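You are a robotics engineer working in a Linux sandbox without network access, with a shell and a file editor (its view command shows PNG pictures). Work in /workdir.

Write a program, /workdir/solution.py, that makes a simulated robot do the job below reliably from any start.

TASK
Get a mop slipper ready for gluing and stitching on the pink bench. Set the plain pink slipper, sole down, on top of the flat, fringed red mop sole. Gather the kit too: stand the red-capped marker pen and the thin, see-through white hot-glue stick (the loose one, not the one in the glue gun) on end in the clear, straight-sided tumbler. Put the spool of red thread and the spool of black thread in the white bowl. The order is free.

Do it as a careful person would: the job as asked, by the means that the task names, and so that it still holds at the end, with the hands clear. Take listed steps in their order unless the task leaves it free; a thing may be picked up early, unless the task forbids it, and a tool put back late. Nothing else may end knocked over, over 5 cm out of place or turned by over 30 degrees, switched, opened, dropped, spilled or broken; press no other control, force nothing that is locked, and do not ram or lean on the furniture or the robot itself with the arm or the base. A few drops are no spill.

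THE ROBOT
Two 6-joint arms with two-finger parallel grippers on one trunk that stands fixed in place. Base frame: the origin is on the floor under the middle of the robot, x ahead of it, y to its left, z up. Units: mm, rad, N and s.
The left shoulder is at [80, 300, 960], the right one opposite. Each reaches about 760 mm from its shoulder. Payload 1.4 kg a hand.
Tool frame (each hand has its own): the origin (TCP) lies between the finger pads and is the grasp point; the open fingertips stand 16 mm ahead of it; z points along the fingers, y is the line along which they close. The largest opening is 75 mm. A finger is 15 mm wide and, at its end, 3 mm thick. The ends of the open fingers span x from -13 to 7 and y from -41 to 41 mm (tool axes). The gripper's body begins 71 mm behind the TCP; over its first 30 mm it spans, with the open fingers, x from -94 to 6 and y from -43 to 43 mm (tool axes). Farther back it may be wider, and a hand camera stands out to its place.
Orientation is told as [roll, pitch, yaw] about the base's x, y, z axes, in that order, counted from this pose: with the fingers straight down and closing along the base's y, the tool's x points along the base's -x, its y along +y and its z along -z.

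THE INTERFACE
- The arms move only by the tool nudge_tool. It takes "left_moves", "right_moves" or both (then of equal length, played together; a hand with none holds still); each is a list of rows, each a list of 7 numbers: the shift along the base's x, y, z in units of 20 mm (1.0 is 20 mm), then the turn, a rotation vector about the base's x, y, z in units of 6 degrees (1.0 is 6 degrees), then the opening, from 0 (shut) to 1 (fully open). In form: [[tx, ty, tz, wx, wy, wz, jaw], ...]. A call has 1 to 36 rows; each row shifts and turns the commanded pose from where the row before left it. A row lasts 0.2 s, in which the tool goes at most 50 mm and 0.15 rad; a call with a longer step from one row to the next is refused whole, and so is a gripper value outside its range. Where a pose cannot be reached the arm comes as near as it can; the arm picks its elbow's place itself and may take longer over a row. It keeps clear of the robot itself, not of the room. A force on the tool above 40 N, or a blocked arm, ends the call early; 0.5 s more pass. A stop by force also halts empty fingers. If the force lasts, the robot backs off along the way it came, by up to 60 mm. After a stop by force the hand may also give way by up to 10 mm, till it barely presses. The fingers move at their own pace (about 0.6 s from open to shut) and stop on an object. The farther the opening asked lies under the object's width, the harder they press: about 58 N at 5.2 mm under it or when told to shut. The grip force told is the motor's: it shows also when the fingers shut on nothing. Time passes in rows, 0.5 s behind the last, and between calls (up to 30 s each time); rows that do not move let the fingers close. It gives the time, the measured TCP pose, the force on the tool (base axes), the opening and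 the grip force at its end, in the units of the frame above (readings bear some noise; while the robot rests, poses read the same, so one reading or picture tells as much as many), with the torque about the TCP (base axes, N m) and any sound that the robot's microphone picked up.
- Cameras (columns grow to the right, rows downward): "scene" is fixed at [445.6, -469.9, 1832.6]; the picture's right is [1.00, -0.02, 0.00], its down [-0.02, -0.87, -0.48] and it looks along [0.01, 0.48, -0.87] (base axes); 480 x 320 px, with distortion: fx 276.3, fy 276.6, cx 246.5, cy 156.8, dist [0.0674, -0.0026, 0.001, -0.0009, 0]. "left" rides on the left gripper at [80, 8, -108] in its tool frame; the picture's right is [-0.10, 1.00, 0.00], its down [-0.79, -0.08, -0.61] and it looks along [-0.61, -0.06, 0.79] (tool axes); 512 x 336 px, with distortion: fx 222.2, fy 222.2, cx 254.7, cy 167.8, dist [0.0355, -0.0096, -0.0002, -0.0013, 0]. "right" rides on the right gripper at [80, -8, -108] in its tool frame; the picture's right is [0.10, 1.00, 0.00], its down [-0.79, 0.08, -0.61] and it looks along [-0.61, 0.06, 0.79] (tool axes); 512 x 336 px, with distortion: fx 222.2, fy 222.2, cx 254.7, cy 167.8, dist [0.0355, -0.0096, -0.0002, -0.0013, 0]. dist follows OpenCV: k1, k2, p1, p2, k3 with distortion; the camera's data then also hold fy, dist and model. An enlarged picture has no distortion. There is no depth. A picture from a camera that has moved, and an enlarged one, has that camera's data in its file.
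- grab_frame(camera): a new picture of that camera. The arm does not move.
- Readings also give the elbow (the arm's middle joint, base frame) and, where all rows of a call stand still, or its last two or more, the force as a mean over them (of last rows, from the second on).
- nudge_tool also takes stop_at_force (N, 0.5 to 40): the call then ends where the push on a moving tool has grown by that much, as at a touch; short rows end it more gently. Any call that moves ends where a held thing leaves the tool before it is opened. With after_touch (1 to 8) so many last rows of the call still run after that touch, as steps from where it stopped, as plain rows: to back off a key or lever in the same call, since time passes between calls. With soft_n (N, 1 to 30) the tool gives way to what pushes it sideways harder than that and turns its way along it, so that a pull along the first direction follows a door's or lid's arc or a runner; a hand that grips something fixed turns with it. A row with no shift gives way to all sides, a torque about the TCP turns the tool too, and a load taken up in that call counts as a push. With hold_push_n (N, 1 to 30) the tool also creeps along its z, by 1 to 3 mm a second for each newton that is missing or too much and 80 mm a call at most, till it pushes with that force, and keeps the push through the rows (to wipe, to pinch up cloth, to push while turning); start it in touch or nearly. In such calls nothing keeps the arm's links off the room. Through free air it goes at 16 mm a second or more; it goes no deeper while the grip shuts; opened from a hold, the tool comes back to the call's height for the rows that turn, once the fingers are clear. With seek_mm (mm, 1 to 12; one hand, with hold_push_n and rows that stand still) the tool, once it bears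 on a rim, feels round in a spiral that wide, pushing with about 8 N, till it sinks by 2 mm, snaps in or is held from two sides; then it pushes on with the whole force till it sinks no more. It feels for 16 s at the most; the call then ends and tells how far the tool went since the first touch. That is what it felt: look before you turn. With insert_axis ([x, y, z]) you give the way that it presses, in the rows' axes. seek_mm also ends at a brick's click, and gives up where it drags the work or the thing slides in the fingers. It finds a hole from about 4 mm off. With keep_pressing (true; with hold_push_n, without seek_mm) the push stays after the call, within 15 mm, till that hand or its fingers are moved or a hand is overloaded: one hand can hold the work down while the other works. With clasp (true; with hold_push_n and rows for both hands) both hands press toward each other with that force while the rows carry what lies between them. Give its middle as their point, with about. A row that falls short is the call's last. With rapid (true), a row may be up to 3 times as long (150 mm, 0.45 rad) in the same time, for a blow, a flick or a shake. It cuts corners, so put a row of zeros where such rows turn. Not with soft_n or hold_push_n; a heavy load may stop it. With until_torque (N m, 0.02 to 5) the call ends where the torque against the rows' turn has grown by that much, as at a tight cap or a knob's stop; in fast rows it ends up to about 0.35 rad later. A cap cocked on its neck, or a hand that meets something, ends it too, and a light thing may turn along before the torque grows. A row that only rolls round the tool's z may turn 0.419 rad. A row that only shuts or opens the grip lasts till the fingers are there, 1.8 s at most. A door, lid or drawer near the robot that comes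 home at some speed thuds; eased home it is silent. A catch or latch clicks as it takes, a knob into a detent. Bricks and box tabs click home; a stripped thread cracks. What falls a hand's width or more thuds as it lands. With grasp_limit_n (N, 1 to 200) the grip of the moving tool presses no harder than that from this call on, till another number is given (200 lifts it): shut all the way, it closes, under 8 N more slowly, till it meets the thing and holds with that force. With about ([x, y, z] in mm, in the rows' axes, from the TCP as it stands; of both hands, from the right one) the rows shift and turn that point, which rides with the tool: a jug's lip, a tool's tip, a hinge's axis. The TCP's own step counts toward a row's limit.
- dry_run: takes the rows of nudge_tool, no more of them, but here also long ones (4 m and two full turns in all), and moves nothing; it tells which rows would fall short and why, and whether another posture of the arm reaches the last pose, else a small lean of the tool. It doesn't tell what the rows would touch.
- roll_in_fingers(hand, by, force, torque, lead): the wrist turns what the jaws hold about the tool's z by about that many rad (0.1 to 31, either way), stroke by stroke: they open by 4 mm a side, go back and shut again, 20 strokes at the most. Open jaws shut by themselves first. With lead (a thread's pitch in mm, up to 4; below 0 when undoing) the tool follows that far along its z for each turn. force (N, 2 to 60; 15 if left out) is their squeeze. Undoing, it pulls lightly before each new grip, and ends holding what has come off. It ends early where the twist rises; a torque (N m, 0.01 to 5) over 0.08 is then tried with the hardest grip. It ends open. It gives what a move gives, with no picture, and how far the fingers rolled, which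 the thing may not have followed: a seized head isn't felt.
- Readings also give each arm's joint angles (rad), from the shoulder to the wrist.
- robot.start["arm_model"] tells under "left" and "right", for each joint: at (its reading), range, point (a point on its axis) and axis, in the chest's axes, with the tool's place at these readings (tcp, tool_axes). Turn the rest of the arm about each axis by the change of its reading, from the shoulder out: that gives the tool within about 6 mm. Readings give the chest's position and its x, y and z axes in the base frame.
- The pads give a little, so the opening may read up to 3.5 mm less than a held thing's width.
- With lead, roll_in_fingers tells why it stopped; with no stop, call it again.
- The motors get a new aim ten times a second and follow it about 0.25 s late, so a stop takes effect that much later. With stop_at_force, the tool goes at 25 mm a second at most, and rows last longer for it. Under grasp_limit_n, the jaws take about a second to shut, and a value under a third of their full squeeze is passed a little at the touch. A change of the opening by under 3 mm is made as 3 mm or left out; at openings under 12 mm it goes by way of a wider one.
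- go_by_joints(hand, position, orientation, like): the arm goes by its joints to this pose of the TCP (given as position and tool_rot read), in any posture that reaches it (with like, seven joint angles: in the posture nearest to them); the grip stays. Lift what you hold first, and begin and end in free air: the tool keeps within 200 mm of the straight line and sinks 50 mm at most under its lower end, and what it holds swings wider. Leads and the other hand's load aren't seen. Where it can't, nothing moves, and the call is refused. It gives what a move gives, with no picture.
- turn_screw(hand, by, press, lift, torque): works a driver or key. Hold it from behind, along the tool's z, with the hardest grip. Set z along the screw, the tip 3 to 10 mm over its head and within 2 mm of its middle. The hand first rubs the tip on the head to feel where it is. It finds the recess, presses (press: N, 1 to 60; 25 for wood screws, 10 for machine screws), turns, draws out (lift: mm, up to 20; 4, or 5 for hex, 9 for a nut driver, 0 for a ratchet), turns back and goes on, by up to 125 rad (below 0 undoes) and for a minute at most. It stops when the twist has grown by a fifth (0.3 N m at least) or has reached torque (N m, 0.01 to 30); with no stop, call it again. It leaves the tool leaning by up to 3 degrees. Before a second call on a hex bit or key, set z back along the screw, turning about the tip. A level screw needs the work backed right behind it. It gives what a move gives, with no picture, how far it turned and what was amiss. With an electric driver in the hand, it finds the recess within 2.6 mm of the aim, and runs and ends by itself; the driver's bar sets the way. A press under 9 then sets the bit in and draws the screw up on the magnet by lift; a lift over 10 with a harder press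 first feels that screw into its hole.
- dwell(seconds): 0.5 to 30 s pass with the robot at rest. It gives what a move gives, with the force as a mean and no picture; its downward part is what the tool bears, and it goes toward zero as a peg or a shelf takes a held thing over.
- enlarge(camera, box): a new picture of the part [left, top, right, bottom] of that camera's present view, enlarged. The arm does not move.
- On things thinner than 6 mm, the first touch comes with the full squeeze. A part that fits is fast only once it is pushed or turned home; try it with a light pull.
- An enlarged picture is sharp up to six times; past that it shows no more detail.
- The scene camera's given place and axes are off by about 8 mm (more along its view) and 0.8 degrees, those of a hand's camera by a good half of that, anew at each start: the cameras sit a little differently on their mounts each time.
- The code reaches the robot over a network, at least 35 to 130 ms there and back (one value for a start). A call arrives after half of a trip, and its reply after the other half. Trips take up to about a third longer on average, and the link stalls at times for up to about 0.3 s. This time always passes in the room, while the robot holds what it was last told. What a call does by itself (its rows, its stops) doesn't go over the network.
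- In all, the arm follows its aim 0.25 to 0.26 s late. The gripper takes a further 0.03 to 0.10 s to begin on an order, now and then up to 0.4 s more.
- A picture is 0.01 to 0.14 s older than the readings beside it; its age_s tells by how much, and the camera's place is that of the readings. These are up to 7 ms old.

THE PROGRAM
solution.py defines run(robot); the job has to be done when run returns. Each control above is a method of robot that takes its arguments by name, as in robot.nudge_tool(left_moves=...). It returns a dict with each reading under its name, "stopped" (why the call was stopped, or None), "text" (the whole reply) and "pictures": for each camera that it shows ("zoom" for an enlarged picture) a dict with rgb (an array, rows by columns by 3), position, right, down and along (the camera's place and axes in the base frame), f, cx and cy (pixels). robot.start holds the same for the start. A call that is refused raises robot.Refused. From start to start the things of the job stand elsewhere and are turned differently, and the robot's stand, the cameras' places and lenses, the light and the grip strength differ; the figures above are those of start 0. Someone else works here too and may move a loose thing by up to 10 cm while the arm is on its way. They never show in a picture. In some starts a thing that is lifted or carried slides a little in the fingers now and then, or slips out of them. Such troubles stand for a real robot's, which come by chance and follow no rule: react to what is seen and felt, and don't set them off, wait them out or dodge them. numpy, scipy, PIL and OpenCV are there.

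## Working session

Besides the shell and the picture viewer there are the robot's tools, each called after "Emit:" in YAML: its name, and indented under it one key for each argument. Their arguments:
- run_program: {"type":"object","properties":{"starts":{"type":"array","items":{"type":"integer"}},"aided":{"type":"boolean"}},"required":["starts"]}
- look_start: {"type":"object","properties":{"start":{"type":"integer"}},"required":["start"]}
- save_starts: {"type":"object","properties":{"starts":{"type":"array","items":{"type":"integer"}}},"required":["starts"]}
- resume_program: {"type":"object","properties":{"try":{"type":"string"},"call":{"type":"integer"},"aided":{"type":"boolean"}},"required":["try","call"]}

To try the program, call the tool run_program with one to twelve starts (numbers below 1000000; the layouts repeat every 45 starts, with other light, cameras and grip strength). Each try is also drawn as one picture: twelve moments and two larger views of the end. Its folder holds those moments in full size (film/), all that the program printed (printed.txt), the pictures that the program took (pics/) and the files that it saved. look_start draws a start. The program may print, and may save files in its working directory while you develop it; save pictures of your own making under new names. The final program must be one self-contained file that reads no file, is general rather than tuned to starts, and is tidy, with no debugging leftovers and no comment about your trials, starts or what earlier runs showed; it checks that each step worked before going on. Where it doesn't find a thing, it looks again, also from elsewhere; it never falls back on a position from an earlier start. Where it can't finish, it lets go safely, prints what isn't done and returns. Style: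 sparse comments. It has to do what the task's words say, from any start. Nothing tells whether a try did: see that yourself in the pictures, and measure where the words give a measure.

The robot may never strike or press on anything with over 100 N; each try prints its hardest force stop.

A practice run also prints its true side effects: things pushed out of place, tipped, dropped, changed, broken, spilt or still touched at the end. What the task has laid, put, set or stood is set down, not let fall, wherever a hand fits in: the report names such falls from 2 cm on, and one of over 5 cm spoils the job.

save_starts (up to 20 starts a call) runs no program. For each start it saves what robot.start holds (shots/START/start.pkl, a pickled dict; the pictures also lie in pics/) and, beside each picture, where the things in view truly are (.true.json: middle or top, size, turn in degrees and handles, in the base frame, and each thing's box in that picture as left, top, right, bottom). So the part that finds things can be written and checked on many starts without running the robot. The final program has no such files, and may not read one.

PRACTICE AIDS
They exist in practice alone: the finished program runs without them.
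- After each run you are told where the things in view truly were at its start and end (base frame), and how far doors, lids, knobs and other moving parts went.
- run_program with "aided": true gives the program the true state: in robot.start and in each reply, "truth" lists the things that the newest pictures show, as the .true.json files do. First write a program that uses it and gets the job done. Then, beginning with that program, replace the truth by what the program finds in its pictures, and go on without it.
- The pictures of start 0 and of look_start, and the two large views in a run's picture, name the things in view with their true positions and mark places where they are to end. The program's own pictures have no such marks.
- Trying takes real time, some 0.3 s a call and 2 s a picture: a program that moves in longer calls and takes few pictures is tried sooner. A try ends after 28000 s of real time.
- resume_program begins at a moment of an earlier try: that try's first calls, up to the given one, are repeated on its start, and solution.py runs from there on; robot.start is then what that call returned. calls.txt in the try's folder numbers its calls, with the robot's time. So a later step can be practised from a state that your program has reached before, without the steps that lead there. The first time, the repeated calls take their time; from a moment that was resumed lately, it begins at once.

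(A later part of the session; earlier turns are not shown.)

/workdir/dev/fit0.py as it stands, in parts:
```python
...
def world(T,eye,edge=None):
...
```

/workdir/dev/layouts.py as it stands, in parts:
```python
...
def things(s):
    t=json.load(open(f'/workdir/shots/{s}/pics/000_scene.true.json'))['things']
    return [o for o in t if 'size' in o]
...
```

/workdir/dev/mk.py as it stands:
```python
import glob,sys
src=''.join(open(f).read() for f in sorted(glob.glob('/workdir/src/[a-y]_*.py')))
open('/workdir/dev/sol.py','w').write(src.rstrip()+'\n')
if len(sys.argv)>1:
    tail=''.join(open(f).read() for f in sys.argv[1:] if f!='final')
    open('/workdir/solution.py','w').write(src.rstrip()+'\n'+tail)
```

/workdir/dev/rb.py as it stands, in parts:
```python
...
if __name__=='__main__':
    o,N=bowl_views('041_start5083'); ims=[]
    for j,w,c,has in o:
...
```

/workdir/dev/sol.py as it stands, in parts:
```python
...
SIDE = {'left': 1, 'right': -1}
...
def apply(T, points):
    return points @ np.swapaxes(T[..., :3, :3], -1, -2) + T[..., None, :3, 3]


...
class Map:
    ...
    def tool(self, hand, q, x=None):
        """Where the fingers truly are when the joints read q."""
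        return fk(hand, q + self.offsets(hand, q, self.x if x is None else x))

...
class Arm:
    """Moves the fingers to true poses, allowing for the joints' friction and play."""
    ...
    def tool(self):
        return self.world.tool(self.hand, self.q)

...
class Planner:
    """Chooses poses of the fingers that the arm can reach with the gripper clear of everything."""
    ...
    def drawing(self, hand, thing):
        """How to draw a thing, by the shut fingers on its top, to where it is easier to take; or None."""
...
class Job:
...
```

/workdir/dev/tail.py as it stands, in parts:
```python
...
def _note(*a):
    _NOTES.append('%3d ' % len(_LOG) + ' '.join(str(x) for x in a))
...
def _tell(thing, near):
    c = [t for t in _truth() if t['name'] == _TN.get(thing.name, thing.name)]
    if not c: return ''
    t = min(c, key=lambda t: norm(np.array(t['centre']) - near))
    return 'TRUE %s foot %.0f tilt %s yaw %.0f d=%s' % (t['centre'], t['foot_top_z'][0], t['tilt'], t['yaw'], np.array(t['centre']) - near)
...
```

View /workdir/dev/a.png

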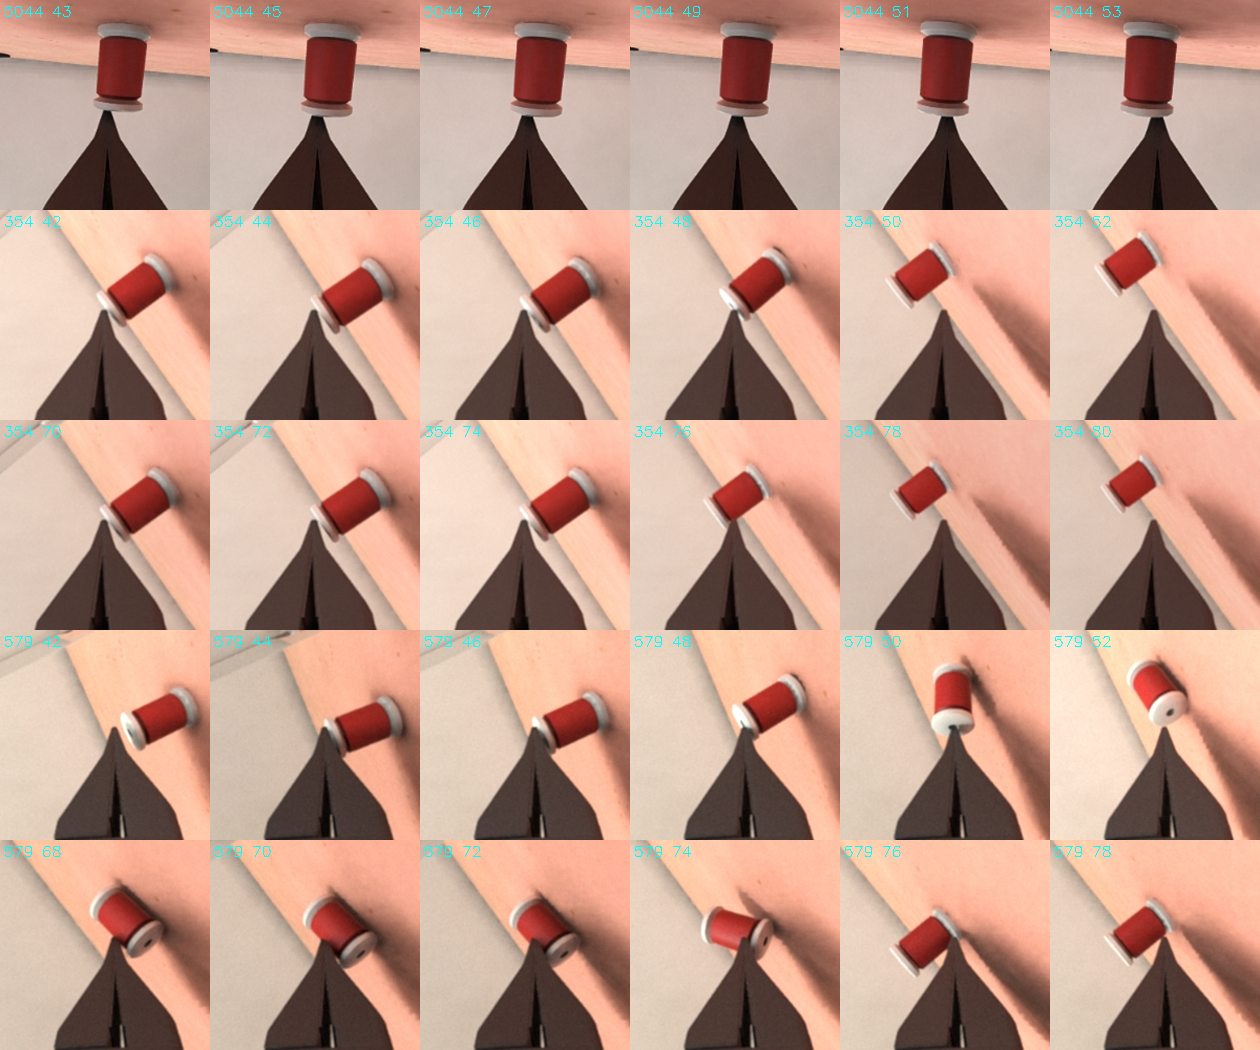

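```bash
cd /workdir/dev; sed -i 's/041_start5083/046_start5083/' rb.py; python3 rb.py; grep -n "choose\|in_bowl" ../runs/046_start5044/notes.txt ../runs/046_start5083/notes.txt | cut -c1-150
```

```text
86 {'red': False, 'black': False} [214.81 156.38 147.05] [480 320]
94 {'red': False, 'black': False} [214.81 156.38 147.05] [480 320]
100 {'red': True, 'black': False} [214.81 156.38 147.05] [480 320]
131 {'red': True, 'black': False} [214.81 156.38 147.05] [480 320]
138 {'red': True, 'black': False} [214.81 156.38 147.05] [480 320]
144 {'red': True, 'black': True} [214.81 156.38 147.05] [480 320]
201 {'red': True, 'black': True} [214.81 156.38 147.05] [480 320]
202 {'red': True, 'black': True} [214.81 156.38 147.05] [480 320]
../runs/046_start5044/notes.txt:49: 33 choose  -> [left,slipper,direct] 
../runs/046_start5044/notes.txt:96: 64 choose  -> [right,black spool,direct] 
../runs/046_start5044/notes.txt:139: 93 in_bowl [black spool,scene] -> [1,[655.8 -13.  808. ]] 
../runs/046_start5044/notes.txt:144: 93 choose  -> [right,glue stick,direct] 
../runs/046_start5044/notes.txt:193:117 choose  -> [right,red spool,direct] 
../runs/046_start5044/notes.txt:236:143 in_bowl [red spool,scene] -> [0.76,[613.  -15.8 808. ]] 
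../runs/046_start5044/notes.txt:239:143 choose  -> [right,marker,direct] 
../runs/046_start5044/notes.txt:283:172 choose  ->  
../runs/046_start5044/notes.txt:287:174 in_bowl [red spool,scene] -> [0.78,[613.7 -15.8 808. ]] 
../runs/046_start5044/notes.txt:290:175 in_bowl [black spool,scene] -> [1,[655.7 -12.8 808. ]] 
../runs/046_start5083/notes.txt:46: 33 choose  -> [left,slipper,direct] 
../runs/046_start5083/notes.txt:90: 65 choose  -> [right,red spool,direct] 
../runs/046_start5083/notes.txt:133:101 in_bowl [red spool,scene] -> [0.00,[643.5 -60.4 808. ]] 
../runs/046_start5083/notes.txt:148:111 in_bowl [red spool,right] -> [0.00,[643.4 -60.7 808. ]] 
../runs/046_start5083/notes.txt:153:113 in_bowl [red spool,right] -> [1,[655.1 -56.4 808. ]] 
../runs/046_start5083/notes.txt:158:114 choose  -> [right,black spool,direct] 
../runs/046_start5083/notes.txt:201:145 in_bowl [black spool,scene] -> [1,[633.7 -71.1 808. ]] 
../runs/046_start5083/notes.txt:204:145 choose  -> [right,glue stick,direct] 
../runs/046_start5083/notes.txt:247:170 choose  -> [right,marker,direct] 
../runs/046_start5083/notes.txt:290:200 choose  ->  
../runs/046_start5083/notes.txt:294:202 in_bowl [red spool,scene] -> [0.00,[642.8 -61.1 808. ]] 
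../runs/046_start5083/notes.txt:297:203 in_bowl [black spool,scene] -> [1,[632.3 -70.  808. ]] 
../runs/046_start5083/notes.txt:306:205 choose  ->  
../runs/046_start5083/notes.txt:320:215 in_bowl [red spool,right] -> [0.00,[642.7 -61.2 808. ]] 
../runs/046_start5083/notes.txt:325:217 in_bowl [red spool,right] -> [0.21,[665.  -43.3 808. ]] 
../runs/046_start5083/notes.txt:330:219 in_bowl [red spool,right] -> [1,[663.3 -52.5 808. ]] 
../runs/046_start5083/notes.txt:334:220 choose  ->  
```

View /workdir/dev/a.png

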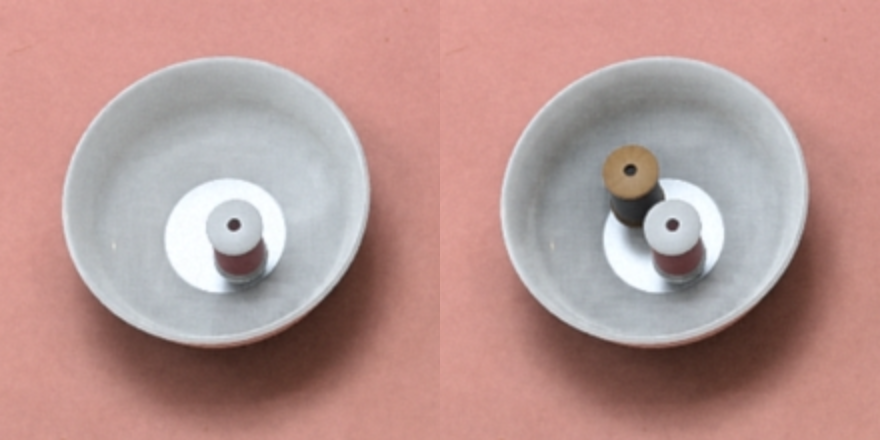

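```bash
cd /workdir/dev; cat > force2.py <<'E'

_init = Job.__init__
def _only(self, robot):
    _init(self, robot); self.items = [self.world.things[n] for n in ('marker', 'red spool')]
Job.__init__ = _only
_choose = Planner.choose
def _forced(self, things):
    t = things[0] if things else None
    if t and t.name == 'marker': return _choose(self, [t])
    if t and t.tries < .5:
        o = [(m.cost, h) for h in SIDE for m in [self.drawing(h, t)] if m]
        if o:
            _note('choose -> forced draw'); return min(o)[1], t, 'draw'
    return _choose(self, things)
Planner.choose = _forced
_follow = Arm.follow
def _split(self, path, touching=False, leading=True):
    _follow(self, path, touching, leading)
    if not leading:
        want = self.world.tool(self.hand, path[-1])
        _note('STROKE want', apply(want, 16 * Z)[0], np.degrees(path[-1]), 'is', apply(self.tool, 16 * Z)[0], 'lag', np.degrees(self.aim - self.reading), 'q', np.degrees(self.q), _tell(self.world.things['red spool'], self.tool[:3, 3]))
Arm.follow = _split
E
python3 mk.py tail.py force2.py; grep -l "choose.*draw" ../runs/0[23]*/notes.txt | sed 's/.*start//;s/\/.*//' | awk '{print $1%45}' | sort -n | uniq -c
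```

```text
      2 3
      1 4
      9 16
      8 18
     17 39
      2 41
```

Emit:
run_program:
  starts: [5044,5089,5134,5179,5101,5146]
  aided: true

```text
start 5044: the program ran to its end; ended at 254 s after 113 calls; force stops 0; side effects: none; picture: runs/047_start5044/film.png
truly, at the start (base frame, mm): thread spool middle [767.0, -121.0, 821.0], turned 149.0 degrees; white bowl middle [630.0, 0.0, 831.0], turned 166.0 degrees; thread spool middle [560.0, -135.0, 821.0], turned -133.0 degrees; glue stick middle [504.0, -206.0, 803.0], turned 180.0 degrees; tumbler middle [638.0, -196.0, 855.0], turned 169.0 degrees; marker pen middle [645.0, -320.0, 809.0], turned 0.0 degrees; right-foot plain slipper middle [600.0, 161.0, 834.0], turned 0.0 degrees; mop sole middle [637.0, 417.0, 808.0], turned -170.0 degrees; mending drawer middle [670.0, -283.0, 673.0], slid to 0.0 (shut 0.0, open 340.0); craft drawer middle [670.0, 250.0, 673.0], slid to 0.0 (shut 0.0, open 340.0)
truly, at the end (base frame, mm): thread spool middle [653.0, -6.0, 828.0], turned -176.0 degrees; white bowl middle [630.0, 0.0, 831.0], turned 166.0 degrees; thread spool middle [560.0, -135.0, 821.0], turned -133.0 degrees; glue stick middle [504.0, -206.0, 803.0], turned 180.0 degrees; tumbler middle [638.0, -196.0, 855.0], turned 169.0 degrees; marker pen middle [626.0, -195.0, 875.0], turned -29.0 degrees; right-foot plain slipper middle [600.0, 161.0, 834.0], turned 0.0 degrees; mop sole middle [637.0, 417.0, 808.0], turned -170.0 degrees
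truly, parts that move: mending drawer slides from 0 (shut) to 340 (open) mm: 0 at the start, 0 to 0 on the way, 0 at the end; craft drawer slides from 0 (shut) to 340 (open) mm: 0 at the start, 0 to 0 on the way, 0 at the end; glue gun trigger slides from 0 (shut) to 14 (open) mm: -0 at the start, -0 to -0 on the way, -0 at the end; glue gun switch slides from 0 (shut) to 12 (open) mm: 0 at the start, 0 to 0 on the way, 0 at the end

start 5089: the program ran to its end; ended at 213 s after 105 calls; force stops 0; side effects: none; picture: runs/047_start5089/film.png
truly, at the start (base frame, mm): thread spool middle [767.0, -121.0, 821.0], turned 149.0 degrees; white bowl middle [630.0, 0.0, 831.0], turned 166.0 degrees; thread spool middle [560.0, -135.0, 821.0], turned -133.0 degrees; tumbler middle [638.0, -196.0, 855.0], turned 169.0 degrees; marker pen middle [645.0, -320.0, 809.0], turned 0.0 degrees; right-foot plain slipper middle [600.0, 161.0, 834.0], turned 0.0 degrees; mop sole middle [637.0, 417.0, 808.0], turned -170.0 degrees; mending drawer middle [670.0, -283.0, 673.0], slid to 0.0 (shut 0.0, open 340.0); craft drawer middle [670.0, 250.0, 673.0], slid to 0.0 (shut 0.0, open 340.0)
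truly, at the end (base frame, mm): thread spool middle [650.0, -4.0, 828.0], turned -178.0 degrees; white bowl middle [630.0, 0.0, 831.0], turned 166.0 degrees; thread spool middle [560.0, -135.0, 821.0], turned -133.0 degrees; glue stick middle [504.0, -206.0, 803.0], turned 180.0 degrees; tumbler middle [638.0, -196.0, 855.0], turned 169.0 degrees; marker pen middle [645.0, -202.0, 876.0], turned -50.0 degrees; right-foot plain slipper middle [600.0, 161.0, 834.0], turned 0.0 degrees; mop sole middle [637.0, 417.0, 808.0], turned -170.0 degrees
truly, parts that move: mending drawer slides from 0 (shut) to 340 (open) mm: 0 at the start, 0 to 0 on the way, 0 at the end; craft drawer slides from 0 (shut) to 340 (open) mm: 0 at the start, 0 to 0 on the way, 0 at the end; glue gun trigger slides from 0 (shut) to 14 (open) mm: -0 at the start, -0 to -0 on the way, -0 at the end; glue gun switch slides from 0 (shut) to 12 (open) mm: 0 at the start, 0 to 0 on the way, 0 at the end; loaded glue stick slides from 0 (shut) to 80 (open) mm: 0 at the start, 0 to 0 on the way, 0 at the end

start 5134: the program ran to its end; ended at 229 s after 117 calls; force stops 0; side effects: none; picture: runs/047_start5134/film.png
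truly, at the start (base frame, mm): thread spool middle [767.0, -121.0, 821.0], turned 149.0 degrees; white bowl middle [630.0, 0.0, 831.0], turned 166.0 degrees; thread spool middle [560.0, -135.0, 821.0], turned -133.0 degrees; glue stick middle [504.0, -206.0, 803.0], turned 180.0 degrees; tumbler middle [638.0, -196.0, 855.0], turned 169.0 degrees; marker pen middle [645.0, -320.0, 809.0], turned 0.0 degrees; right-foot plain slipper middle [600.0, 161.0, 834.0], turned 0.0 degrees; mop sole middle [637.0, 417.0, 808.0], turned -170.0 degrees; mending drawer middle [670.0, -283.0, 673.0], slid to 0.0 (shut 0.0, open 340.0); craft drawer middle [670.0, 250.0, 673.0], slid to 0.0 (shut 0.0, open 340.0)
truly, at the end (base frame, mm): thread spool middle [644.0, 5.0, 828.0], turned 160.0 degrees; white bowl middle [630.0, 0.0, 831.0], turned 165.0 degrees; thread spool middle [560.0, -135.0, 821.0], turned -133.0 degrees; glue stick middle [504.0, -206.0, 803.0], turned 180.0 degrees; tumbler middle [638.0, -196.0, 855.0], turned 169.0 degrees; marker pen middle [631.0, -210.0, 876.0], turned 42.0 degrees; right-foot plain slipper middle [600.0, 161.0, 834.0], turned 0.0 degrees; mop sole middle [637.0, 417.0, 808.0], turned -170.0 degrees
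truly, parts that move: mending drawer slides from 0 (shut) to 340 (open) mm: 0 at the start, 0 to 0 on the way, 0 at the end; craft drawer slides from 0 (shut) to 340 (open) mm: 0 at the start, 0 to 0 on the way, 0 at the end; glue gun trigger slides from 0 (shut) to 14 (open) mm: -0 at the start, -0 to -0 on the way, -0 at the end; glue gun switch slides from 0 (shut) to 12 (open) mm: 0 at the start, 0 to 0 on the way, 0 at the end; loaded glue stick slides from 0 (shut) to 80 (open) mm: 0 at the start, 0 to 0 on the way, 0 at the end

start 5179: the program ran to its end; ended at 221 s after 103 calls; force stops 0; side effects: none; picture: runs/047_start5179/film.png
truly, at the start (base frame, mm): thread spool middle [767.0, -121.0, 821.0], turned 149.0 degrees; white bowl middle [630.0, 0.0, 831.0], turned 166.0 degrees; thread spool middle [560.0, -135.0, 821.0], turned -133.0 degrees; glue stick middle [504.0, -206.0, 803.0], turned 180.0 degrees; tumbler middle [638.0, -196.0, 855.0], turned 169.0 degrees; marker pen middle [645.0, -320.0, 809.0], turned 0.0 degrees; right-foot plain slipper middle [600.0, 161.0, 834.0], turned 0.0 degrees; mop sole middle [637.0, 417.0, 808.0], turned -170.0 degrees; mending drawer middle [670.0, -283.0, 673.0], slid to 0.0 (shut 0.0, open 340.0); craft drawer middle [670.0, 250.0, 673.0], slid to 0.0 (shut 0.0, open 340.0)
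truly, at the end (base frame, mm): thread spool middle [651.0, -7.0, 828.0], turned -155.0 degrees; white bowl middle [629.0, 0.0, 831.0], turned 165.0 degrees; thread spool middle [560.0, -135.0, 821.0], turned -133.0 degrees; glue stick middle [504.0, -206.0, 803.0], turned 180.0 degrees; tumbler middle [638.0, -196.0, 855.0], turned 169.0 degrees; marker pen middle [627.0, -207.0, 876.0], turned 25.0 degrees; right-foot plain slipper middle [600.0, 161.0, 834.0], turned 0.0 degrees; mop sole middle [637.0, 417.0, 808.0], turned -170.0 degrees
truly, parts that move: mending drawer slides from 0 (shut) to 340 (open) mm: 0 at the start, 0 to 0 on the way, 0 at the end; craft drawer slides from 0 (shut) to 340 (open) mm: 0 at the start, 0 to 0 on the way, 0 at the end; glue gun trigger slides from 0 (shut) to 14 (open) mm: -0 at the start, -0 to -0 on the way, -0 at the end; loaded glue stick slides from 0 (shut) to 80 (open) mm: 0 at the start, 0 to 0 on the way, 0 at the end; glue gun switch slides from 0 (shut) to 12 (open) mm: 0 at the start, 0 to 0 on the way, 0 at the end

start 5101: the program ran to its end; ended at 223 s after 110 calls; force stops 0; side effects: none; picture: runs/047_start5101/film.png
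truly, at the start (base frame, mm): thread spool middle [713.0, -162.0, 821.0], turned -32.0 degrees; white bowl middle [535.0, 50.0, 831.0], turned 74.0 degrees; thread spool middle [675.0, -52.0, 821.0], turned -13.0 degrees; glue stick middle [480.0, -151.0, 803.0], turned 72.0 degrees; tumbler middle [633.0, -165.0, 855.0], turned 89.0 degrees; marker pen middle [594.0, -356.0, 809.0], turned -165.0 degrees; right-foot plain slipper middle [600.0, 211.0, 834.0], turned 0.0 degrees; mop sole middle [537.0, 448.0, 808.0], turned -89.0 degrees; craft drawer middle [670.0, 300.0, 673.0], slid to 0.0 (shut 0.0, open 340.0); mending drawer middle [670.0, -233.0, 673.0], slid to 0.0 (shut 0.0, open 340.0)
truly, at the end (base frame, mm): thread spool middle [549.0, 59.0, 828.0], turned -45.0 degrees; white bowl middle [535.0, 50.0, 831.0], turned 74.0 degrees; thread spool middle [675.0, -52.0, 821.0], turned -13.0 degrees; glue stick middle [480.0, -151.0, 803.0], turned 72.0 degrees; tumbler middle [633.0, -165.0, 855.0], turned 89.0 degrees; marker pen middle [621.0, -163.0, 875.0], turned 153.0 degrees; right-foot plain slipper middle [600.0, 211.0, 834.0], turned 0.0 degrees; mop sole middle [537.0, 448.0, 808.0], turned -89.0 degrees
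truly, parts that move: craft drawer slides from 0 (shut) to 340 (open) mm: 0 at the start, 0 to 0 on the way, 0 at the end; mending drawer slides from 0 (shut) to 340 (open) mm: 0 at the start, 0 to 0 on the way, 0 at the end; glue gun trigger slides from 0 (shut) to 14 (open) mm: -0 at the start, -0 to -0 on the way, -0 at the end; loaded glue stick slides from 0 (shut) to 80 (open) mm: 0 at the start, 0 to 0 on the way, 0 at the end; glue gun switch slides from 0 (shut) to 12 (open) mm: 0 at the start, 0 to 0 on the way, 0 at the end

start 5146: the program ran to its end; ended at 255 s after 134 calls; force stops 0; side effects: none; picture: runs/047_start5146/film.png
truly, at the start (base frame, mm): thread spool middle [713.0, -162.0, 821.0], turned -32.0 degrees; white bowl middle [535.0, 50.0, 831.0], turned 74.0 degrees; thread spool middle [675.0, -52.0, 821.0], turned -13.0 degrees; glue stick middle [480.0, -151.0, 803.0], turned 72.0 degrees; tumbler middle [633.0, -165.0, 855.0], turned 89.0 degrees; marker pen middle [594.0, -356.0, 809.0], turned -165.0 degrees; right-foot plain slipper middle [600.0, 211.0, 834.0], turned 0.0 degrees; mop sole middle [537.0, 448.0, 808.0], turned -89.0 degrees; craft drawer middle [670.0, 300.0, 673.0], slid to 0.0 (shut 0.0, open 340.0); mending drawer middle [670.0, -233.0, 673.0], slid to 0.0 (shut 0.0, open 340.0)
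truly, at the end (base frame, mm): thread spool middle [550.0, 58.0, 828.0], turned -45.0 degrees; white bowl middle [535.0, 50.0, 831.0], turned 74.0 degrees; thread spool middle [675.0, -52.0, 821.0], turned -13.0 degrees; glue stick middle [480.0, -151.0, 803.0], turned 72.0 degrees; tumbler middle [633.0, -165.0, 855.0], turned 89.0 degrees; marker pen middle [619.0, -165.0, 875.0], turned 156.0 degrees; right-foot plain slipper middle [600.0, 211.0, 834.0], turned 0.0 degrees; mop sole middle [537.0, 448.0, 808.0], turned -89.0 degrees
truly, parts that move: craft drawer slides from 0 (shut) to 340 (open) mm: 0 at the start, 0 to 0 on the way, 0 at the end; mending drawer slides from 0 (shut) to 340 (open) mm: 0 at the start, 0 to 0 on the way, 0 at the end; glue gun trigger slides from 0 (shut) to 14 (open) mm: -0 at the start, -0 to -0 on the way, -0 at the end; glue gun switch slides from 0 (shut) to 12 (open) mm: 0 at the start, 0 to 0 on the way, 0 at the end
```

```bash
cd /workdir/dev; python3 mk.py final; cp -r ../src ../src_bak10; python3 dr.py 047; grep -h "STROKE" ../runs/047*/notes.txt | cut -c1-200; awk 'length>120' ../solution.py
```

```text
047_start5044 layout 4 
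   68 draw right c38.8 pitch63 dist 729 [767.0, -121.0, 821.0] tilt 0 -> (array([-33.,  21.,   0.]), 0) 
   85 take right c12.9 pitch57 dist 703 [734.0, -100.0, 821.0] tilt 0 -> None 
047_start5089 layout 4 
   69 draw right c33.1 pitch63 dist 729 [767.0, -121.0, 821.0] tilt 0 -> (array([-32.,  20.,   0.]), 0) 
   85 take right c10.8 pitch57 dist 704 [735.0, -101.0, 821.0] tilt 0 -> None 
047_start5101 layout 16 
   72 draw right c16.1 pitch69 dist 667 [713.0, -162.0, 821.0] tilt 0 -> (array([-26., -63.,   0.]), 0) 
   90 take right c5.7 pitch57 dist 631 [687.0, -225.0, 821.0] tilt 0 -> None 
047_start5134 layout 4 
   74 draw right c32.7 pitch63 dist 729 [767.0, -121.0, 821.0] tilt 0 -> (array([-35.,  26.,   0.]), 0) 
   93 take right c12.8 pitch54 dist 703 [732.0, -95.0, 821.0] tilt 0 -> None 
047_start5146 layout 16 
   98 draw right c15.7 pitch69 dist 667 [713.0, -162.0, 821.0] tilt 0 -> (array([-26., -60.,   0.]), 0) 
  113 take right c7.2 pitch57 dist 632 [687.0, -222.0, 821.0] tilt 0 -> None 
047_start5179 layout 4 
   67 draw right c32.9 pitch63 dist 729 [767.0, -121.0, 821.0] tilt 0 -> (array([-37.,  30.,   0.]), 0) 
   81 take right c16.2 pitch57 dist 702 [730.0, -91.0, 821.0] tilt 0 -> None 
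 69 STROKE want [741.6 -88.5 836. ] [20.7 64.6 42.9  6.9 15.4 10.6] is [750.1 -93.2 845.4] lag [ 0.4 -0.4  1.5  0.7 -0.3  0.2] q [20.1 65.1 41.4  6.2 15.6 10.4] TRUE [735.0, -100.0, 822.0] foot 800 ti
 70 STROKE want [742.7 -89.2 836. ] [20.6 65.  42.3  7.3 15.1 10.9] is [752.6 -94.  846.3] lag [ 0.5 -0.4  1.2  1.6  0.2  0.6] q [20.  65.4 41.   5.8 14.9 10.3] TRUE [737.0, -101.0, 821.0] foot 800 ti
 73 STROKE want [ 694.7 -228.6  836. ] [ -9.3  72.1  37.   17.7 -56.2  45.6] is [ 696.8 -221.7  843.1] lag [-0.4 -0.2  1.1  0.6  0.9 -0.6] q [ -8.7  72.4  35.8  17.2 -57.1  46.2] TRUE [688.0, -224.0, 
 75 STROKE want [742.4 -90.2 836. ] [20.5 64.6 43.2  6.6 14.7 10.6] is [751.3 -94.8 846. ] lag [ 0.3 -0.3  1.2  1.3 -0.4  0.3] q [20.  64.9 42.   5.4 15.1 10.2] TRUE [734.0, -96.0, 822.0] foot 800 til
 99 STROKE want [ 695.3 -227.4  836. ] [ -9.2  72.4  36.3  18.1 -56.1  45.4] is [ 697.5 -220.7  843. ] lag [-0.4 -0.   0.6  1.1  0.8 -0.7] q [ -8.6  72.5  35.6  17.  -56.8  46.2] TRUE [689.0, -221.0, 
 68 STROKE want [741.8 -89.3 836. ] [20.6 64.4 43.5  6.5 14.8 10.7] is [749.1 -94.  844.7] lag [ 0.3 -0.2  1.   0.9 -0.5  0.2] q [20.1 64.6 42.4  5.7 15.2 10.4] TRUE [731.0, -91.0, 821.0] foot 800 til
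```

Emit:
run_program:
  starts: [6301,6305,6309,6313,6317,6321,6325,6329,6333,6337,6341,6344]

```text
start 6301: the program ran to its end; ended at 343 s after 201 calls; force stops 0; side effects: none; picture: runs/048_start6301/film.png
truly, at the start (base frame, mm): thread spool middle [730.0, -237.0, 821.0], turned -134.0 degrees; white bowl middle [583.0, -58.0, 831.0], turned -86.0 degrees; thread spool middle [619.0, -237.0, 821.0], turned -105.0 degrees; glue stick middle [523.0, -211.0, 803.0], turned 150.0 degrees; tumbler middle [624.0, -368.0, 855.0], turned -164.0 degrees; marker pen middle [508.0, -399.0, 809.0], turned 127.0 degrees; right-foot plain slipper middle [600.0, 111.0, 834.0], turned 0.0 degrees; mop sole middle [681.0, 343.0, 808.0], turned -162.0 degrees; mending drawer middle [670.0, -333.0, 673.0], slid to 0.0 (shut 0.0, open 340.0); craft drawer middle [670.0, 200.0, 673.0], slid to 0.0 (shut 0.0, open 340.0)
truly, at the end (base frame, mm): thread spool middle [600.0, -50.0, 828.0], turned -134.0 degrees; white bowl middle [583.0, -58.0, 831.0], turned -87.0 degrees; thread spool middle [567.0, -66.0, 828.0], turned -138.0 degrees; tumbler middle [624.0, -368.0, 855.0], turned -164.0 degrees; marker pen middle [616.0, -363.0, 876.0], turned -5.0 degrees; right-foot plain slipper middle [678.0, 344.0, 850.0], turned 17.0 degrees; mop sole middle [681.0, 343.0, 808.0], turned -162.0 degrees
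truly, parts that move: mending drawer slides from 0 (shut) to 340 (open) mm: 0 at the start, 0 to 0 on the way, 0 at the end; craft drawer slides from 0 (shut) to 340 (open) mm: 0 at the start, 0 to 0 on the way, 0 at the end; glue gun trigger slides from 0 (shut) to 14 (open) mm: -0 at the start, -0 to -0 on the way, -0 at the end; loaded glue stick slides from 0 (shut) to 80 (open) mm: 0 at the start, 0 to 0 on the way, 0 at the end; glue gun switch slides from 0 (shut) to 12 (open) mm: 0 at the start, 0 to 0 on the way, 0 at the end

start 6305: the program ran to its end; ended at 360 s after 178 calls; force stops 0; side effects: none; picture: runs/048_start6305/film.png
truly, at the start (base frame, mm): thread spool middle [754.0, -139.0, 821.0], turned 37.0 degrees; white bowl middle [597.0, -22.0, 831.0], turned 89.0 degrees; thread spool middle [635.0, -253.0, 821.0], turned 178.0 degrees; glue stick middle [490.0, -116.0, 803.0], turned 1.0 degrees; tumbler middle [732.0, -218.0, 855.0], turned -83.0 degrees; marker pen middle [502.0, -349.0, 809.0], turned 5.0 degrees; right-foot plain slipper middle [557.0, 144.0, 834.0], turned -1.0 degrees; mop sole middle [752.0, 342.0, 808.0], turned -170.0 degrees; mending drawer middle [670.0, -283.0, 673.0], slid to 0.0 (shut 0.0, open 340.0); craft drawer middle [670.0, 250.0, 673.0], slid to 0.0 (shut 0.0, open 340.0)
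truly, at the end (base frame, mm): thread spool middle [575.0, -22.0, 828.0], turned 60.0 degrees; white bowl middle [597.0, -22.0, 831.0], turned 89.0 degrees; thread spool middle [613.0, -14.0, 828.0], turned -157.0 degrees; tumbler middle [732.0, -218.0, 855.0], turned -83.0 degrees; marker pen middle [739.0, -214.0, 876.0], turned -3.0 degrees; right-foot plain slipper middle [751.0, 343.0, 850.0], turned 11.0 degrees; mop sole middle [752.0, 342.0, 808.0], turned -170.0 degrees
truly, parts that move: mending drawer slides from 0 (shut) to 340 (open) mm: 0 at the start, 0 to 0 on the way, 0 at the end; craft drawer slides from 0 (shut) to 340 (open) mm: 0 at the start, 0 to 0 on the way, 0 at the end; glue gun trigger slides from 0 (shut) to 14 (open) mm: -0 at the start, -0 to -0 on the way, -0 at the end; loaded glue stick slides from 0 (shut) to 80 (open) mm: 0 at the start, 0 to 0 on the way, 0 at the end

start 6309: the program ran to its end; ended at 358 s after 204 calls; force stops 0; side effects: none; picture: runs/048_start6309/film.png
truly, at the start (base frame, mm): thread spool middle [756.0, -96.0, 821.0], turned 135.0 degrees; white bowl middle [710.0, 33.0, 831.0], turned -159.0 degrees; thread spool middle [534.0, -147.0, 821.0], turned -25.0 degrees; glue stick middle [538.0, -43.0, 803.0], turned -68.0 degrees; tumbler middle [774.0, -225.0, 855.0], turned 124.0 degrees; marker pen middle [553.0, -372.0, 809.0], turned 63.0 degrees; right-foot plain slipper middle [733.0, 231.0, 834.0], turned 178.0 degrees; mop sole middle [742.0, 443.0, 808.0], turned -162.0 degrees; craft drawer middle [720.0, 300.0, 673.0], slid to 0.0 (shut 0.0, open 340.0); mending drawer middle [720.0, -233.0, 673.0], slid to 0.0 (shut 0.0, open 340.0)
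truly, at the end (base frame, mm): thread spool middle [754.0, -123.0, 814.0], turned 174.0 degrees; white bowl middle [710.0, 33.0, 831.0], turned -159.0 degrees; thread spool middle [730.0, 26.0, 828.0], turned -4.0 degrees; glue stick middle [788.0, -233.0, 857.0], turned -6.0 degrees; tumbler middle [774.0, -225.0, 855.0], turned 124.0 degrees; marker pen middle [758.0, -220.0, 876.0], turned 15.0 degrees; right-foot plain slipper middle [731.0, 441.0, 850.0], turned -162.0 degrees; mop sole middle [742.0, 443.0, 808.0], turned -162.0 degrees
truly, parts that move: craft drawer slides from 0 (shut) to 340 (open) mm: 0 at the start, 0 to 0 on the way, 0 at the end; mending drawer slides from 0 (shut) to 340 (open) mm: 0 at the start, 0 to 0 on the way, 0 at the end; glue gun trigger slides from 0 (shut) to 14 (open) mm: -0 at the start, -0 to -0 on the way, -0 at the end; glue gun switch slides from 0 (shut) to 12 (open) mm: 0 at the start, 0 to 0 on the way, 0 at the end; loaded glue stick slides from 0 (shut) to 80 (open) mm: 0 at the start, 0 to 0 on the way, 0 at the end
Not done: the red spool is not in its place (bowl).

start 6313: the program ran to its end; ended at 325 s after 182 calls; force stops 0; side effects: none; picture: runs/048_start6313/film.png
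truly, at the start (base frame, mm): thread spool middle [681.0, -102.0, 821.0], turned -164.0 degrees; white bowl middle [520.0, 0.0, 831.0], turned 161.0 degrees; thread spool middle [638.0, -165.0, 821.0], turned -73.0 degrees; glue stick middle [531.0, -269.0, 803.0], turned -117.0 degrees; tumbler middle [674.0, -308.0, 855.0], turned 3.0 degrees; marker pen middle [546.0, -399.0, 809.0], turned 28.0 degrees; right-foot plain slipper middle [600.0, 161.0, 834.0], turned 0.0 degrees; mop sole middle [586.0, 398.0, 808.0], turned -159.0 degrees; mending drawer middle [670.0, -283.0, 673.0], slid to 0.0 (shut 0.0, open 340.0); craft drawer middle [670.0, 250.0, 673.0], slid to 0.0 (shut 0.0, open 340.0)
truly, at the end (base frame, mm): thread spool middle [535.0, 9.0, 828.0], turned -148.0 degrees; white bowl middle [520.0, 0.0, 831.0], turned 161.0 degrees; thread spool middle [505.0, -11.0, 828.0], turned -54.0 degrees; tumbler middle [674.0, -308.0, 855.0], turned 3.0 degrees; marker pen middle [661.0, -312.0, 875.0], turned 44.0 degrees; right-foot plain slipper middle [581.0, 399.0, 850.0], turned 20.0 degrees; mop sole middle [586.0, 398.0, 808.0], turned -159.0 degrees
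truly, parts that move: mending drawer slides from 0 (shut) to 340 (open) mm: 0 at the start, 0 to 0 on the way, 0 at the end; craft drawer slides from 0 (shut) to 340 (open) mm: 0 at the start, 0 to 0 on the way, 0 at the end; glue gun trigger slides from 0 (shut) to 14 (open) mm: -0 at the start, -0 to -0 on the way, -0 at the end; loaded glue stick slides from 0 (shut) to 80 (open) mm: 0 at the start, 0 to 0 on the way, 0 at the end; glue gun switch slides from 0 (shut) to 12 (open) mm: 0 at the start, 0 to 0 on the way, 0 at the end

start 6317: the program ran to its end; ended at 328 s after 194 calls; force stops 0; side effects: none; picture: runs/048_start6317/film.png
truly, at the start (base frame, mm): thread spool middle [658.0, -107.0, 821.0], turned 2.0 degrees; white bowl middle [532.0, -90.0, 831.0], turned -164.0 degrees; thread spool middle [576.0, -226.0, 821.0], turned 123.0 degrees; glue stick middle [558.0, -314.0, 803.0], turned 81.0 degrees; tumbler middle [726.0, -295.0, 855.0], turned 114.0 degrees; marker pen middle [632.0, -350.0, 809.0], turned -73.0 degrees; right-foot plain slipper middle [576.0, 118.0, 834.0], turned 0.0 degrees; mop sole middle [663.0, 282.0, 808.0], turned 6.0 degrees; mending drawer middle [670.0, -333.0, 673.0], slid to 0.0 (shut 0.0, open 340.0); craft drawer middle [670.0, 200.0, 673.0], slid to 0.0 (shut 0.0, open 340.0)
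truly, at the end (base frame, mm): thread spool middle [549.0, -83.0, 828.0], turned 18.0 degrees; white bowl middle [532.0, -90.0, 831.0], turned -164.0 degrees; thread spool middle [517.0, -98.0, 828.0], turned 139.0 degrees; glue stick middle [733.0, -284.0, 856.0], turned -103.0 degrees; tumbler middle [726.0, -295.0, 855.0], turned 114.0 degrees; marker pen middle [718.0, -291.0, 877.0], turned -37.0 degrees; right-foot plain slipper middle [662.0, 278.0, 850.0], turned 5.0 degrees; mop sole middle [663.0, 282.0, 808.0], turned 6.0 degrees
truly, parts that move: mending drawer slides from 0 (shut) to 340 (open) mm: 0 at the start, 0 to 0 on the way, 0 at the end; craft drawer slides from 0 (shut) to 340 (open) mm: 0 at the start, 0 to 0 on the way, 0 at the end; glue gun trigger slides from 0 (shut) to 14 (open) mm: -0 at the start, -0 to -0 on the way, -0 at the end; glue gun switch slides from 0 (shut) to 12 (open) mm: 0 at the start, 0 to 0 on the way, 0 at the end; loaded glue stick slides from 0 (shut) to 80 (open) mm: 0 at the start, 0 to 0 on the way, 0 at the end

start 6321: the program ran to its end; ended at 314 s after 171 calls; force stops 0; side effects: none; picture: runs/048_start6321/film.png
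truly, at the start (base frame, mm): thread spool middle [718.0, -213.0, 821.0], turned 26.0 degrees; white bowl middle [643.0, -30.0, 831.0], turned 165.0 degrees; thread spool middle [554.0, -279.0, 821.0], turned 38.0 degrees; glue stick middle [464.0, -162.0, 803.0], turned 98.0 degrees; tumbler middle [684.0, -317.0, 855.0], turned 151.0 degrees; marker pen middle [559.0, -400.0, 809.0], turned 138.0 degrees; right-foot plain slipper middle [611.0, 150.0, 834.0], turned 1.0 degrees; mop sole middle [626.0, 356.0, 808.0], turned 7.0 degrees; mending drawer middle [670.0, -283.0, 673.0], slid to 0.0 (shut 0.0, open 340.0); craft drawer middle [670.0, 250.0, 673.0], slid to 0.0 (shut 0.0, open 340.0)
truly, at the end (base frame, mm): thread spool middle [663.0, -23.0, 828.0], turned 65.0 degrees; white bowl middle [643.0, -30.0, 831.0], turned 165.0 degrees; thread spool middle [633.0, -36.0, 828.0], turned 61.0 degrees; tumbler middle [684.0, -317.0, 855.0], turned 151.0 degrees; marker pen middle [693.0, -303.0, 876.0], turned -163.0 degrees; right-foot plain slipper middle [625.0, 355.0, 850.0], turned 6.0 degrees; mop sole middle [626.0, 357.0, 808.0], turned 7.0 degrees
truly, parts that move: mending drawer slides from 0 (shut) to 340 (open) mm: 0 at the start, 0 to 0 on the way, 0 at the end; craft drawer slides from 0 (shut) to 340 (open) mm: 0 at the start, 0 to 0 on the way, 0 at the end; glue gun trigger slides from 0 (shut) to 14 (open) mm: -0 at the start, -0 to -0 on the way, -0 at the end; glue gun switch slides from 0 (shut) to 12 (open) mm: 0 at the start, 0 to 0 on the way, 0 at the end; loaded glue stick slides from 0 (shut) to 80 (open) mm: 0 at the start, 0 to 0 on the way, 0 at the end

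start 6325: the program ran to its end; ended at 349 s after 183 calls; force stops 0; side effects: none; picture: runs/048_start6325/film.png
truly, at the start (base frame, mm): thread spool middle [677.0, -303.0, 821.0], turned -167.0 degrees; white bowl middle [638.0, -68.0, 831.0], turned 0.0 degrees; thread spool middle [524.0, -154.0, 821.0], turned 132.0 degrees; glue stick middle [670.0, -238.0, 803.0], turned -8.0 degrees; tumbler middle [632.0, -414.0, 855.0], turned 106.0 degrees; marker pen middle [533.0, -390.0, 809.0], turned 85.0 degrees; right-foot plain slipper middle [658.0, 142.0, 834.0], turned -171.0 degrees; mop sole middle [674.0, 319.0, 808.0], turned 5.0 degrees; mending drawer middle [720.0, -333.0, 673.0], slid to 0.0 (shut 0.0, open 340.0); craft drawer middle [720.0, 200.0, 673.0], slid to 0.0 (shut 0.0, open 340.0)
truly, at the end (base frame, mm): thread spool middle [655.0, -61.0, 828.0], turned -135.0 degrees; white bowl middle [638.0, -68.0, 831.0], turned 0.0 degrees; thread spool middle [628.0, -74.0, 828.0], turned 137.0 degrees; tumbler middle [632.0, -414.0, 855.0], turned 106.0 degrees; marker pen middle [643.0, -418.0, 877.0], turned -27.0 degrees; right-foot plain slipper middle [673.0, 313.0, 850.0], turned -176.0 degrees; mop sole middle [674.0, 319.0, 808.0], turned 5.0 degrees
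truly, parts that move: mending drawer slides from 0 (shut) to 340 (open) mm: 0 at the start, 0 to 0 on the way, 0 at the end; craft drawer slides from 0 (shut) to 340 (open) mm: 0 at the start, 0 to 0 on the way, 0 at the end; glue gun trigger slides from 0 (shut) to 14 (open) mm: -0 at the start, -0 to -0 on the way, -0 at the end; loaded glue stick slides from 0 (shut) to 80 (open) mm: 0 at the start, 0 to 0 on the way, 0 at the end

start 6329: the program ran to its end; ended at 389 s after 213 calls; force stops 0; side effects: none; picture: runs/048_start6329/film.png
truly, at the start (base frame, mm): thread spool middle [720.0, -106.0, 821.0], turned -162.0 degrees; white bowl middle [563.0, -73.0, 831.0], turned 0.0 degrees; thread spool middle [630.0, -208.0, 821.0], turned 71.0 degrees; glue stick middle [540.0, -210.0, 803.0], turned 90.0 degrees; tumbler middle [705.0, -429.0, 855.0], turned -90.0 degrees; marker pen middle [601.0, -330.0, 809.0], turned 110.0 degrees; right-foot plain slipper middle [617.0, 98.0, 834.0], turned -169.0 degrees; mop sole middle [624.0, 365.0, 808.0], turned 92.0 degrees; mending drawer middle [720.0, -333.0, 673.0], slid to 0.0 (shut 0.0, open 340.0); craft drawer middle [720.0, 200.0, 673.0], slid to 0.0 (shut 0.0, open 340.0)
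truly, at the end (base frame, mm): thread spool middle [581.0, -80.0, 828.0], turned -128.0 degrees; white bowl middle [563.0, -73.0, 831.0], turned 0.0 degrees; thread spool middle [547.0, -69.0, 828.0], turned 57.0 degrees; glue stick middle [690.0, -434.0, 857.0], turned -13.0 degrees; tumbler middle [705.0, -429.0, 855.0], turned -90.0 degrees; marker pen middle [706.0, -423.0, 877.0], turned 103.0 degrees; right-foot plain slipper middle [626.0, 363.0, 850.0], turned -92.0 degrees; mop sole middle [624.0, 365.0, 808.0], turned 92.0 degrees
truly, parts that move: mending drawer slides from 0 (shut) to 340 (open) mm: 0 at the start, 0 to 0 on the way, 0 at the end; craft drawer slides from 0 (shut) to 340 (open) mm: 0 at the start, 0 to 0 on the way, 0 at the end; glue gun trigger slides from 0 (shut) to 14 (open) mm: -0 at the start, -0 to -0 on the way, -0 at the end; loaded glue stick slides from 0 (shut) to 80 (open) mm: 0 at the start, 0 to 0 on the way, 0 at the end

start 6333: the program ran to its end; ended at 335 s after 185 calls; force stops 0; side effects: none; picture: runs/048_start6333/film.png
truly, at the start (base frame, mm): thread spool middle [542.0, -226.0, 821.0], turned 90.0 degrees; white bowl middle [535.0, -66.0, 831.0], turned -14.0 degrees; thread spool middle [662.0, -94.0, 821.0], turned 22.0 degrees; glue stick middle [496.0, -189.0, 803.0], turned 173.0 degrees; tumbler middle [646.0, -312.0, 855.0], turned -114.0 degrees; marker pen middle [531.0, -414.0, 809.0], turned -161.0 degrees; right-foot plain slipper middle [733.0, 185.0, 834.0], turned -39.0 degrees; mop sole middle [604.0, 412.0, 808.0], turned 178.0 degrees; mending drawer middle [670.0, -283.0, 673.0], slid to 0.0 (shut 0.0, open 340.0); craft drawer middle [670.0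, 250.0, 673.0], slid to 0.0 (shut 0.0, open 340.0)
truly, at the end (base frame, mm): thread spool middle [553.0, -57.0, 828.0], turned 141.0 degrees; white bowl middle [535.0, -66.0, 831.0], turned -14.0 degrees; thread spool middle [520.0, -73.0, 828.0], turned 52.0 degrees; tumbler middle [646.0, -312.0, 855.0], turned -114.0 degrees; marker pen middle [639.0, -300.0, 876.0], turned 102.0 degrees; right-foot plain slipper middle [607.0, 419.0, 850.0], turned -1.0 degrees; mop sole middle [604.0, 411.0, 808.0], turned 178.0 degrees
truly, parts that move: mending drawer slides from 0 (shut) to 340 (open) mm: 0 at the start, 0 to 0 on the way, 0 at the end; craft drawer slides from 0 (shut) to 340 (open) mm: 0 at the start, 0 to 0 on the way, 0 at the end; glue gun trigger slides from 0 (shut) to 14 (open) mm: -0 at the start, -0 to -0 on the way, -0 at the end; glue gun switch slides from 0 (shut) to 12 (open) mm: 0 at the start, 0 to 0 on the way, 0 at the end; loaded glue stick slides from 0 (shut) to 80 (open) mm: 0 at the start, 0 to 0 on the way, 0 at the end

start 6337: the program ran to its end; ended at 319 s after 188 calls; force stops 0; side effects: none; picture: runs/048_start6337/film.png
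truly, at the start (base frame, mm): thread spool middle [734.0, -131.0, 821.0], turned 59.0 degrees; white bowl middle [610.0, 0.0, 831.0], turned 95.0 degrees; thread spool middle [595.0, -183.0, 821.0], turned -94.0 degrees; glue stick middle [509.0, -162.0, 803.0], turned 112.0 degrees; tumbler middle [628.0, -374.0, 855.0], turned -82.0 degrees; marker pen middle [506.0, -355.0, 809.0], turned -87.0 degrees; right-foot plain slipper middle [600.0, 161.0, 834.0], turned 0.0 degrees; mop sole middle [646.0, 384.0, 808.0], turned 156.0 degrees; mending drawer middle [670.0, -283.0, 673.0], slid to 0.0 (shut 0.0, open 340.0); craft drawer middle [670.0, 250.0, 673.0], slid to 0.0 (shut 0.0, open 340.0)
truly, at the end (base frame, mm): thread spool middle [630.0, -2.0, 828.0], turned 92.0 degrees; white bowl middle [610.0, 0.0, 831.0], turned 95.0 degrees; thread spool middle [595.0, -8.0, 828.0], turned -77.0 degrees; tumbler middle [628.0, -374.0, 855.0], turned -82.0 degrees; marker pen middle [627.0, -365.0, 877.0], turned 18.0 degrees; right-foot plain slipper middle [642.0, 389.0, 850.0], turned -23.0 degrees; mop sole middle [646.0, 382.0, 808.0], turned 157.0 degrees
truly, parts that move: mending drawer slides from 0 (shut) to 340 (open) mm: 0 at the start, 0 to 0 on the way, 0 at the end; craft drawer slides from 0 (shut) to 340 (open) mm: 0 at the start, 0 to 0 on the way, 0 at the end; glue gun trigger slides from 0 (shut) to 14 (open) mm: -0 at the start, -0 to -0 on the way, -0 at the end; glue gun switch slides from 0 (shut) to 12 (open) mm: 0 at the start, 0 to 0 on the way, 0 at the end; loaded glue stick slides from 0 (shut) to 80 (open) mm: 0 at the start, 0 to 0 on the way, 0 at the end

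start 6341: the program ran to its end; ended at 542 s after 303 calls; force stops 0; side effects: none; picture: runs/048_start6341/film.png
truly, at the start (base frame, mm): thread spool middle [707.0, -217.0, 821.0], turned -164.0 degrees; white bowl middle [598.0, -18.0, 831.0], turned -21.0 degrees; thread spool middle [511.0, -237.0, 821.0], turned -44.0 degrees; glue stick middle [463.0, -215.0, 803.0], turned -80.0 degrees; tumbler middle [600.0, -207.0, 855.0], turned 22.0 degrees; marker pen middle [502.0, -357.0, 809.0], turned 86.0 degrees; right-foot plain slipper middle [582.0, 149.0, 834.0], turned 1.0 degrees; mop sole middle [630.0, 391.0, 808.0], turned 0.0 degrees; mending drawer middle [670.0, -283.0, 673.0], slid to 0.0 (shut 0.0, open 340.0); craft drawer middle [670.0, 250.0, 673.0], slid to 0.0 (shut 0.0, open 340.0)
truly, at the end (base frame, mm): thread spool middle [584.0, -35.0, 830.0], turned 162.0 degrees; white bowl middle [598.0, -18.0, 831.0], turned -21.0 degrees; thread spool middle [616.0, -11.0, 828.0], turned -25.0 degrees; glue stick middle [612.0, -205.0, 856.0], turned 48.0 degrees; tumbler middle [600.0, -207.0, 855.0], turned 22.0 degrees; marker pen middle [593.0, -205.0, 876.0], turned -4.0 degrees; right-foot plain slipper middle [633.0, 375.0, 850.0], turned 2.0 degrees; mop sole middle [630.0, 391.0, 808.0], turned 0.0 degrees
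truly, parts that move: mending drawer slides from 0 (shut) to 340 (open) mm: 0 at the start, 0 to 0 on the way, 0 at the end; craft drawer slides from 0 (shut) to 340 (open) mm: 0 at the start, 0 to 0 on the way, 0 at the end; glue gun trigger slides from 0 (shut) to 14 (open) mm: -0 at the start, -0 to -0 on the way, -0 at the end

start 6344: the program ran to its end; ended at 322 s after 176 calls; force stops 0; side effects: none; picture: runs/048_start6344/film.png
truly, at the start (base frame, mm): thread spool middle [607.0, -127.0, 821.0], turned 94.0 degrees; white bowl middle [626.0, -5.0, 831.0], turned 90.0 degrees; thread spool middle [507.0, -222.0, 821.0], turned 117.0 degrees; glue stick middle [463.0, -196.0, 803.0], turned 82.0 degrees; tumbler middle [627.0, -213.0, 855.0], turned -85.0 degrees; marker pen middle [513.0, -373.0, 809.0], turned 49.0 degrees; right-foot plain slipper middle [629.0, 159.0, 834.0], turned 3.0 degrees; mop sole middle [704.0, 354.0, 808.0], turned 169.0 degrees; mending drawer middle [670.0, -283.0, 673.0], slid to 0.0 (shut 0.0, open 340.0); craft drawer middle [670.0, 250.0, 673.0], slid to 0.0 (shut 0.0, open 340.0)
truly, at the end (base frame, mm): thread spool middle [641.0, 3.0, 828.0], turned 124.0 degrees; white bowl middle [626.0, -5.0, 831.0], turned 90.0 degrees; thread spool middle [609.0, -16.0, 828.0], turned 136.0 degrees; tumbler middle [627.0, -213.0, 855.0], turned -85.0 degrees; marker pen middle [619.0, -206.0, 876.0], turned -4.0 degrees; right-foot plain slipper middle [701.0, 355.0, 850.0], turned -10.0 degrees; mop sole middle [704.0, 354.0, 808.0], turned 169.0 degrees
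truly, parts that move: mending drawer slides from 0 (shut) to 340 (open) mm: 0 at the start, 0 to 0 on the way, 0 at the end; craft drawer slides from 0 (shut) to 340 (open) mm: 0 at the start, 0 to 0 on the way, 0 at the end; glue gun trigger slides from 0 (shut) to 14 (open) mm: -0 at the start, -0 to -0 on the way, -0 at the end
```

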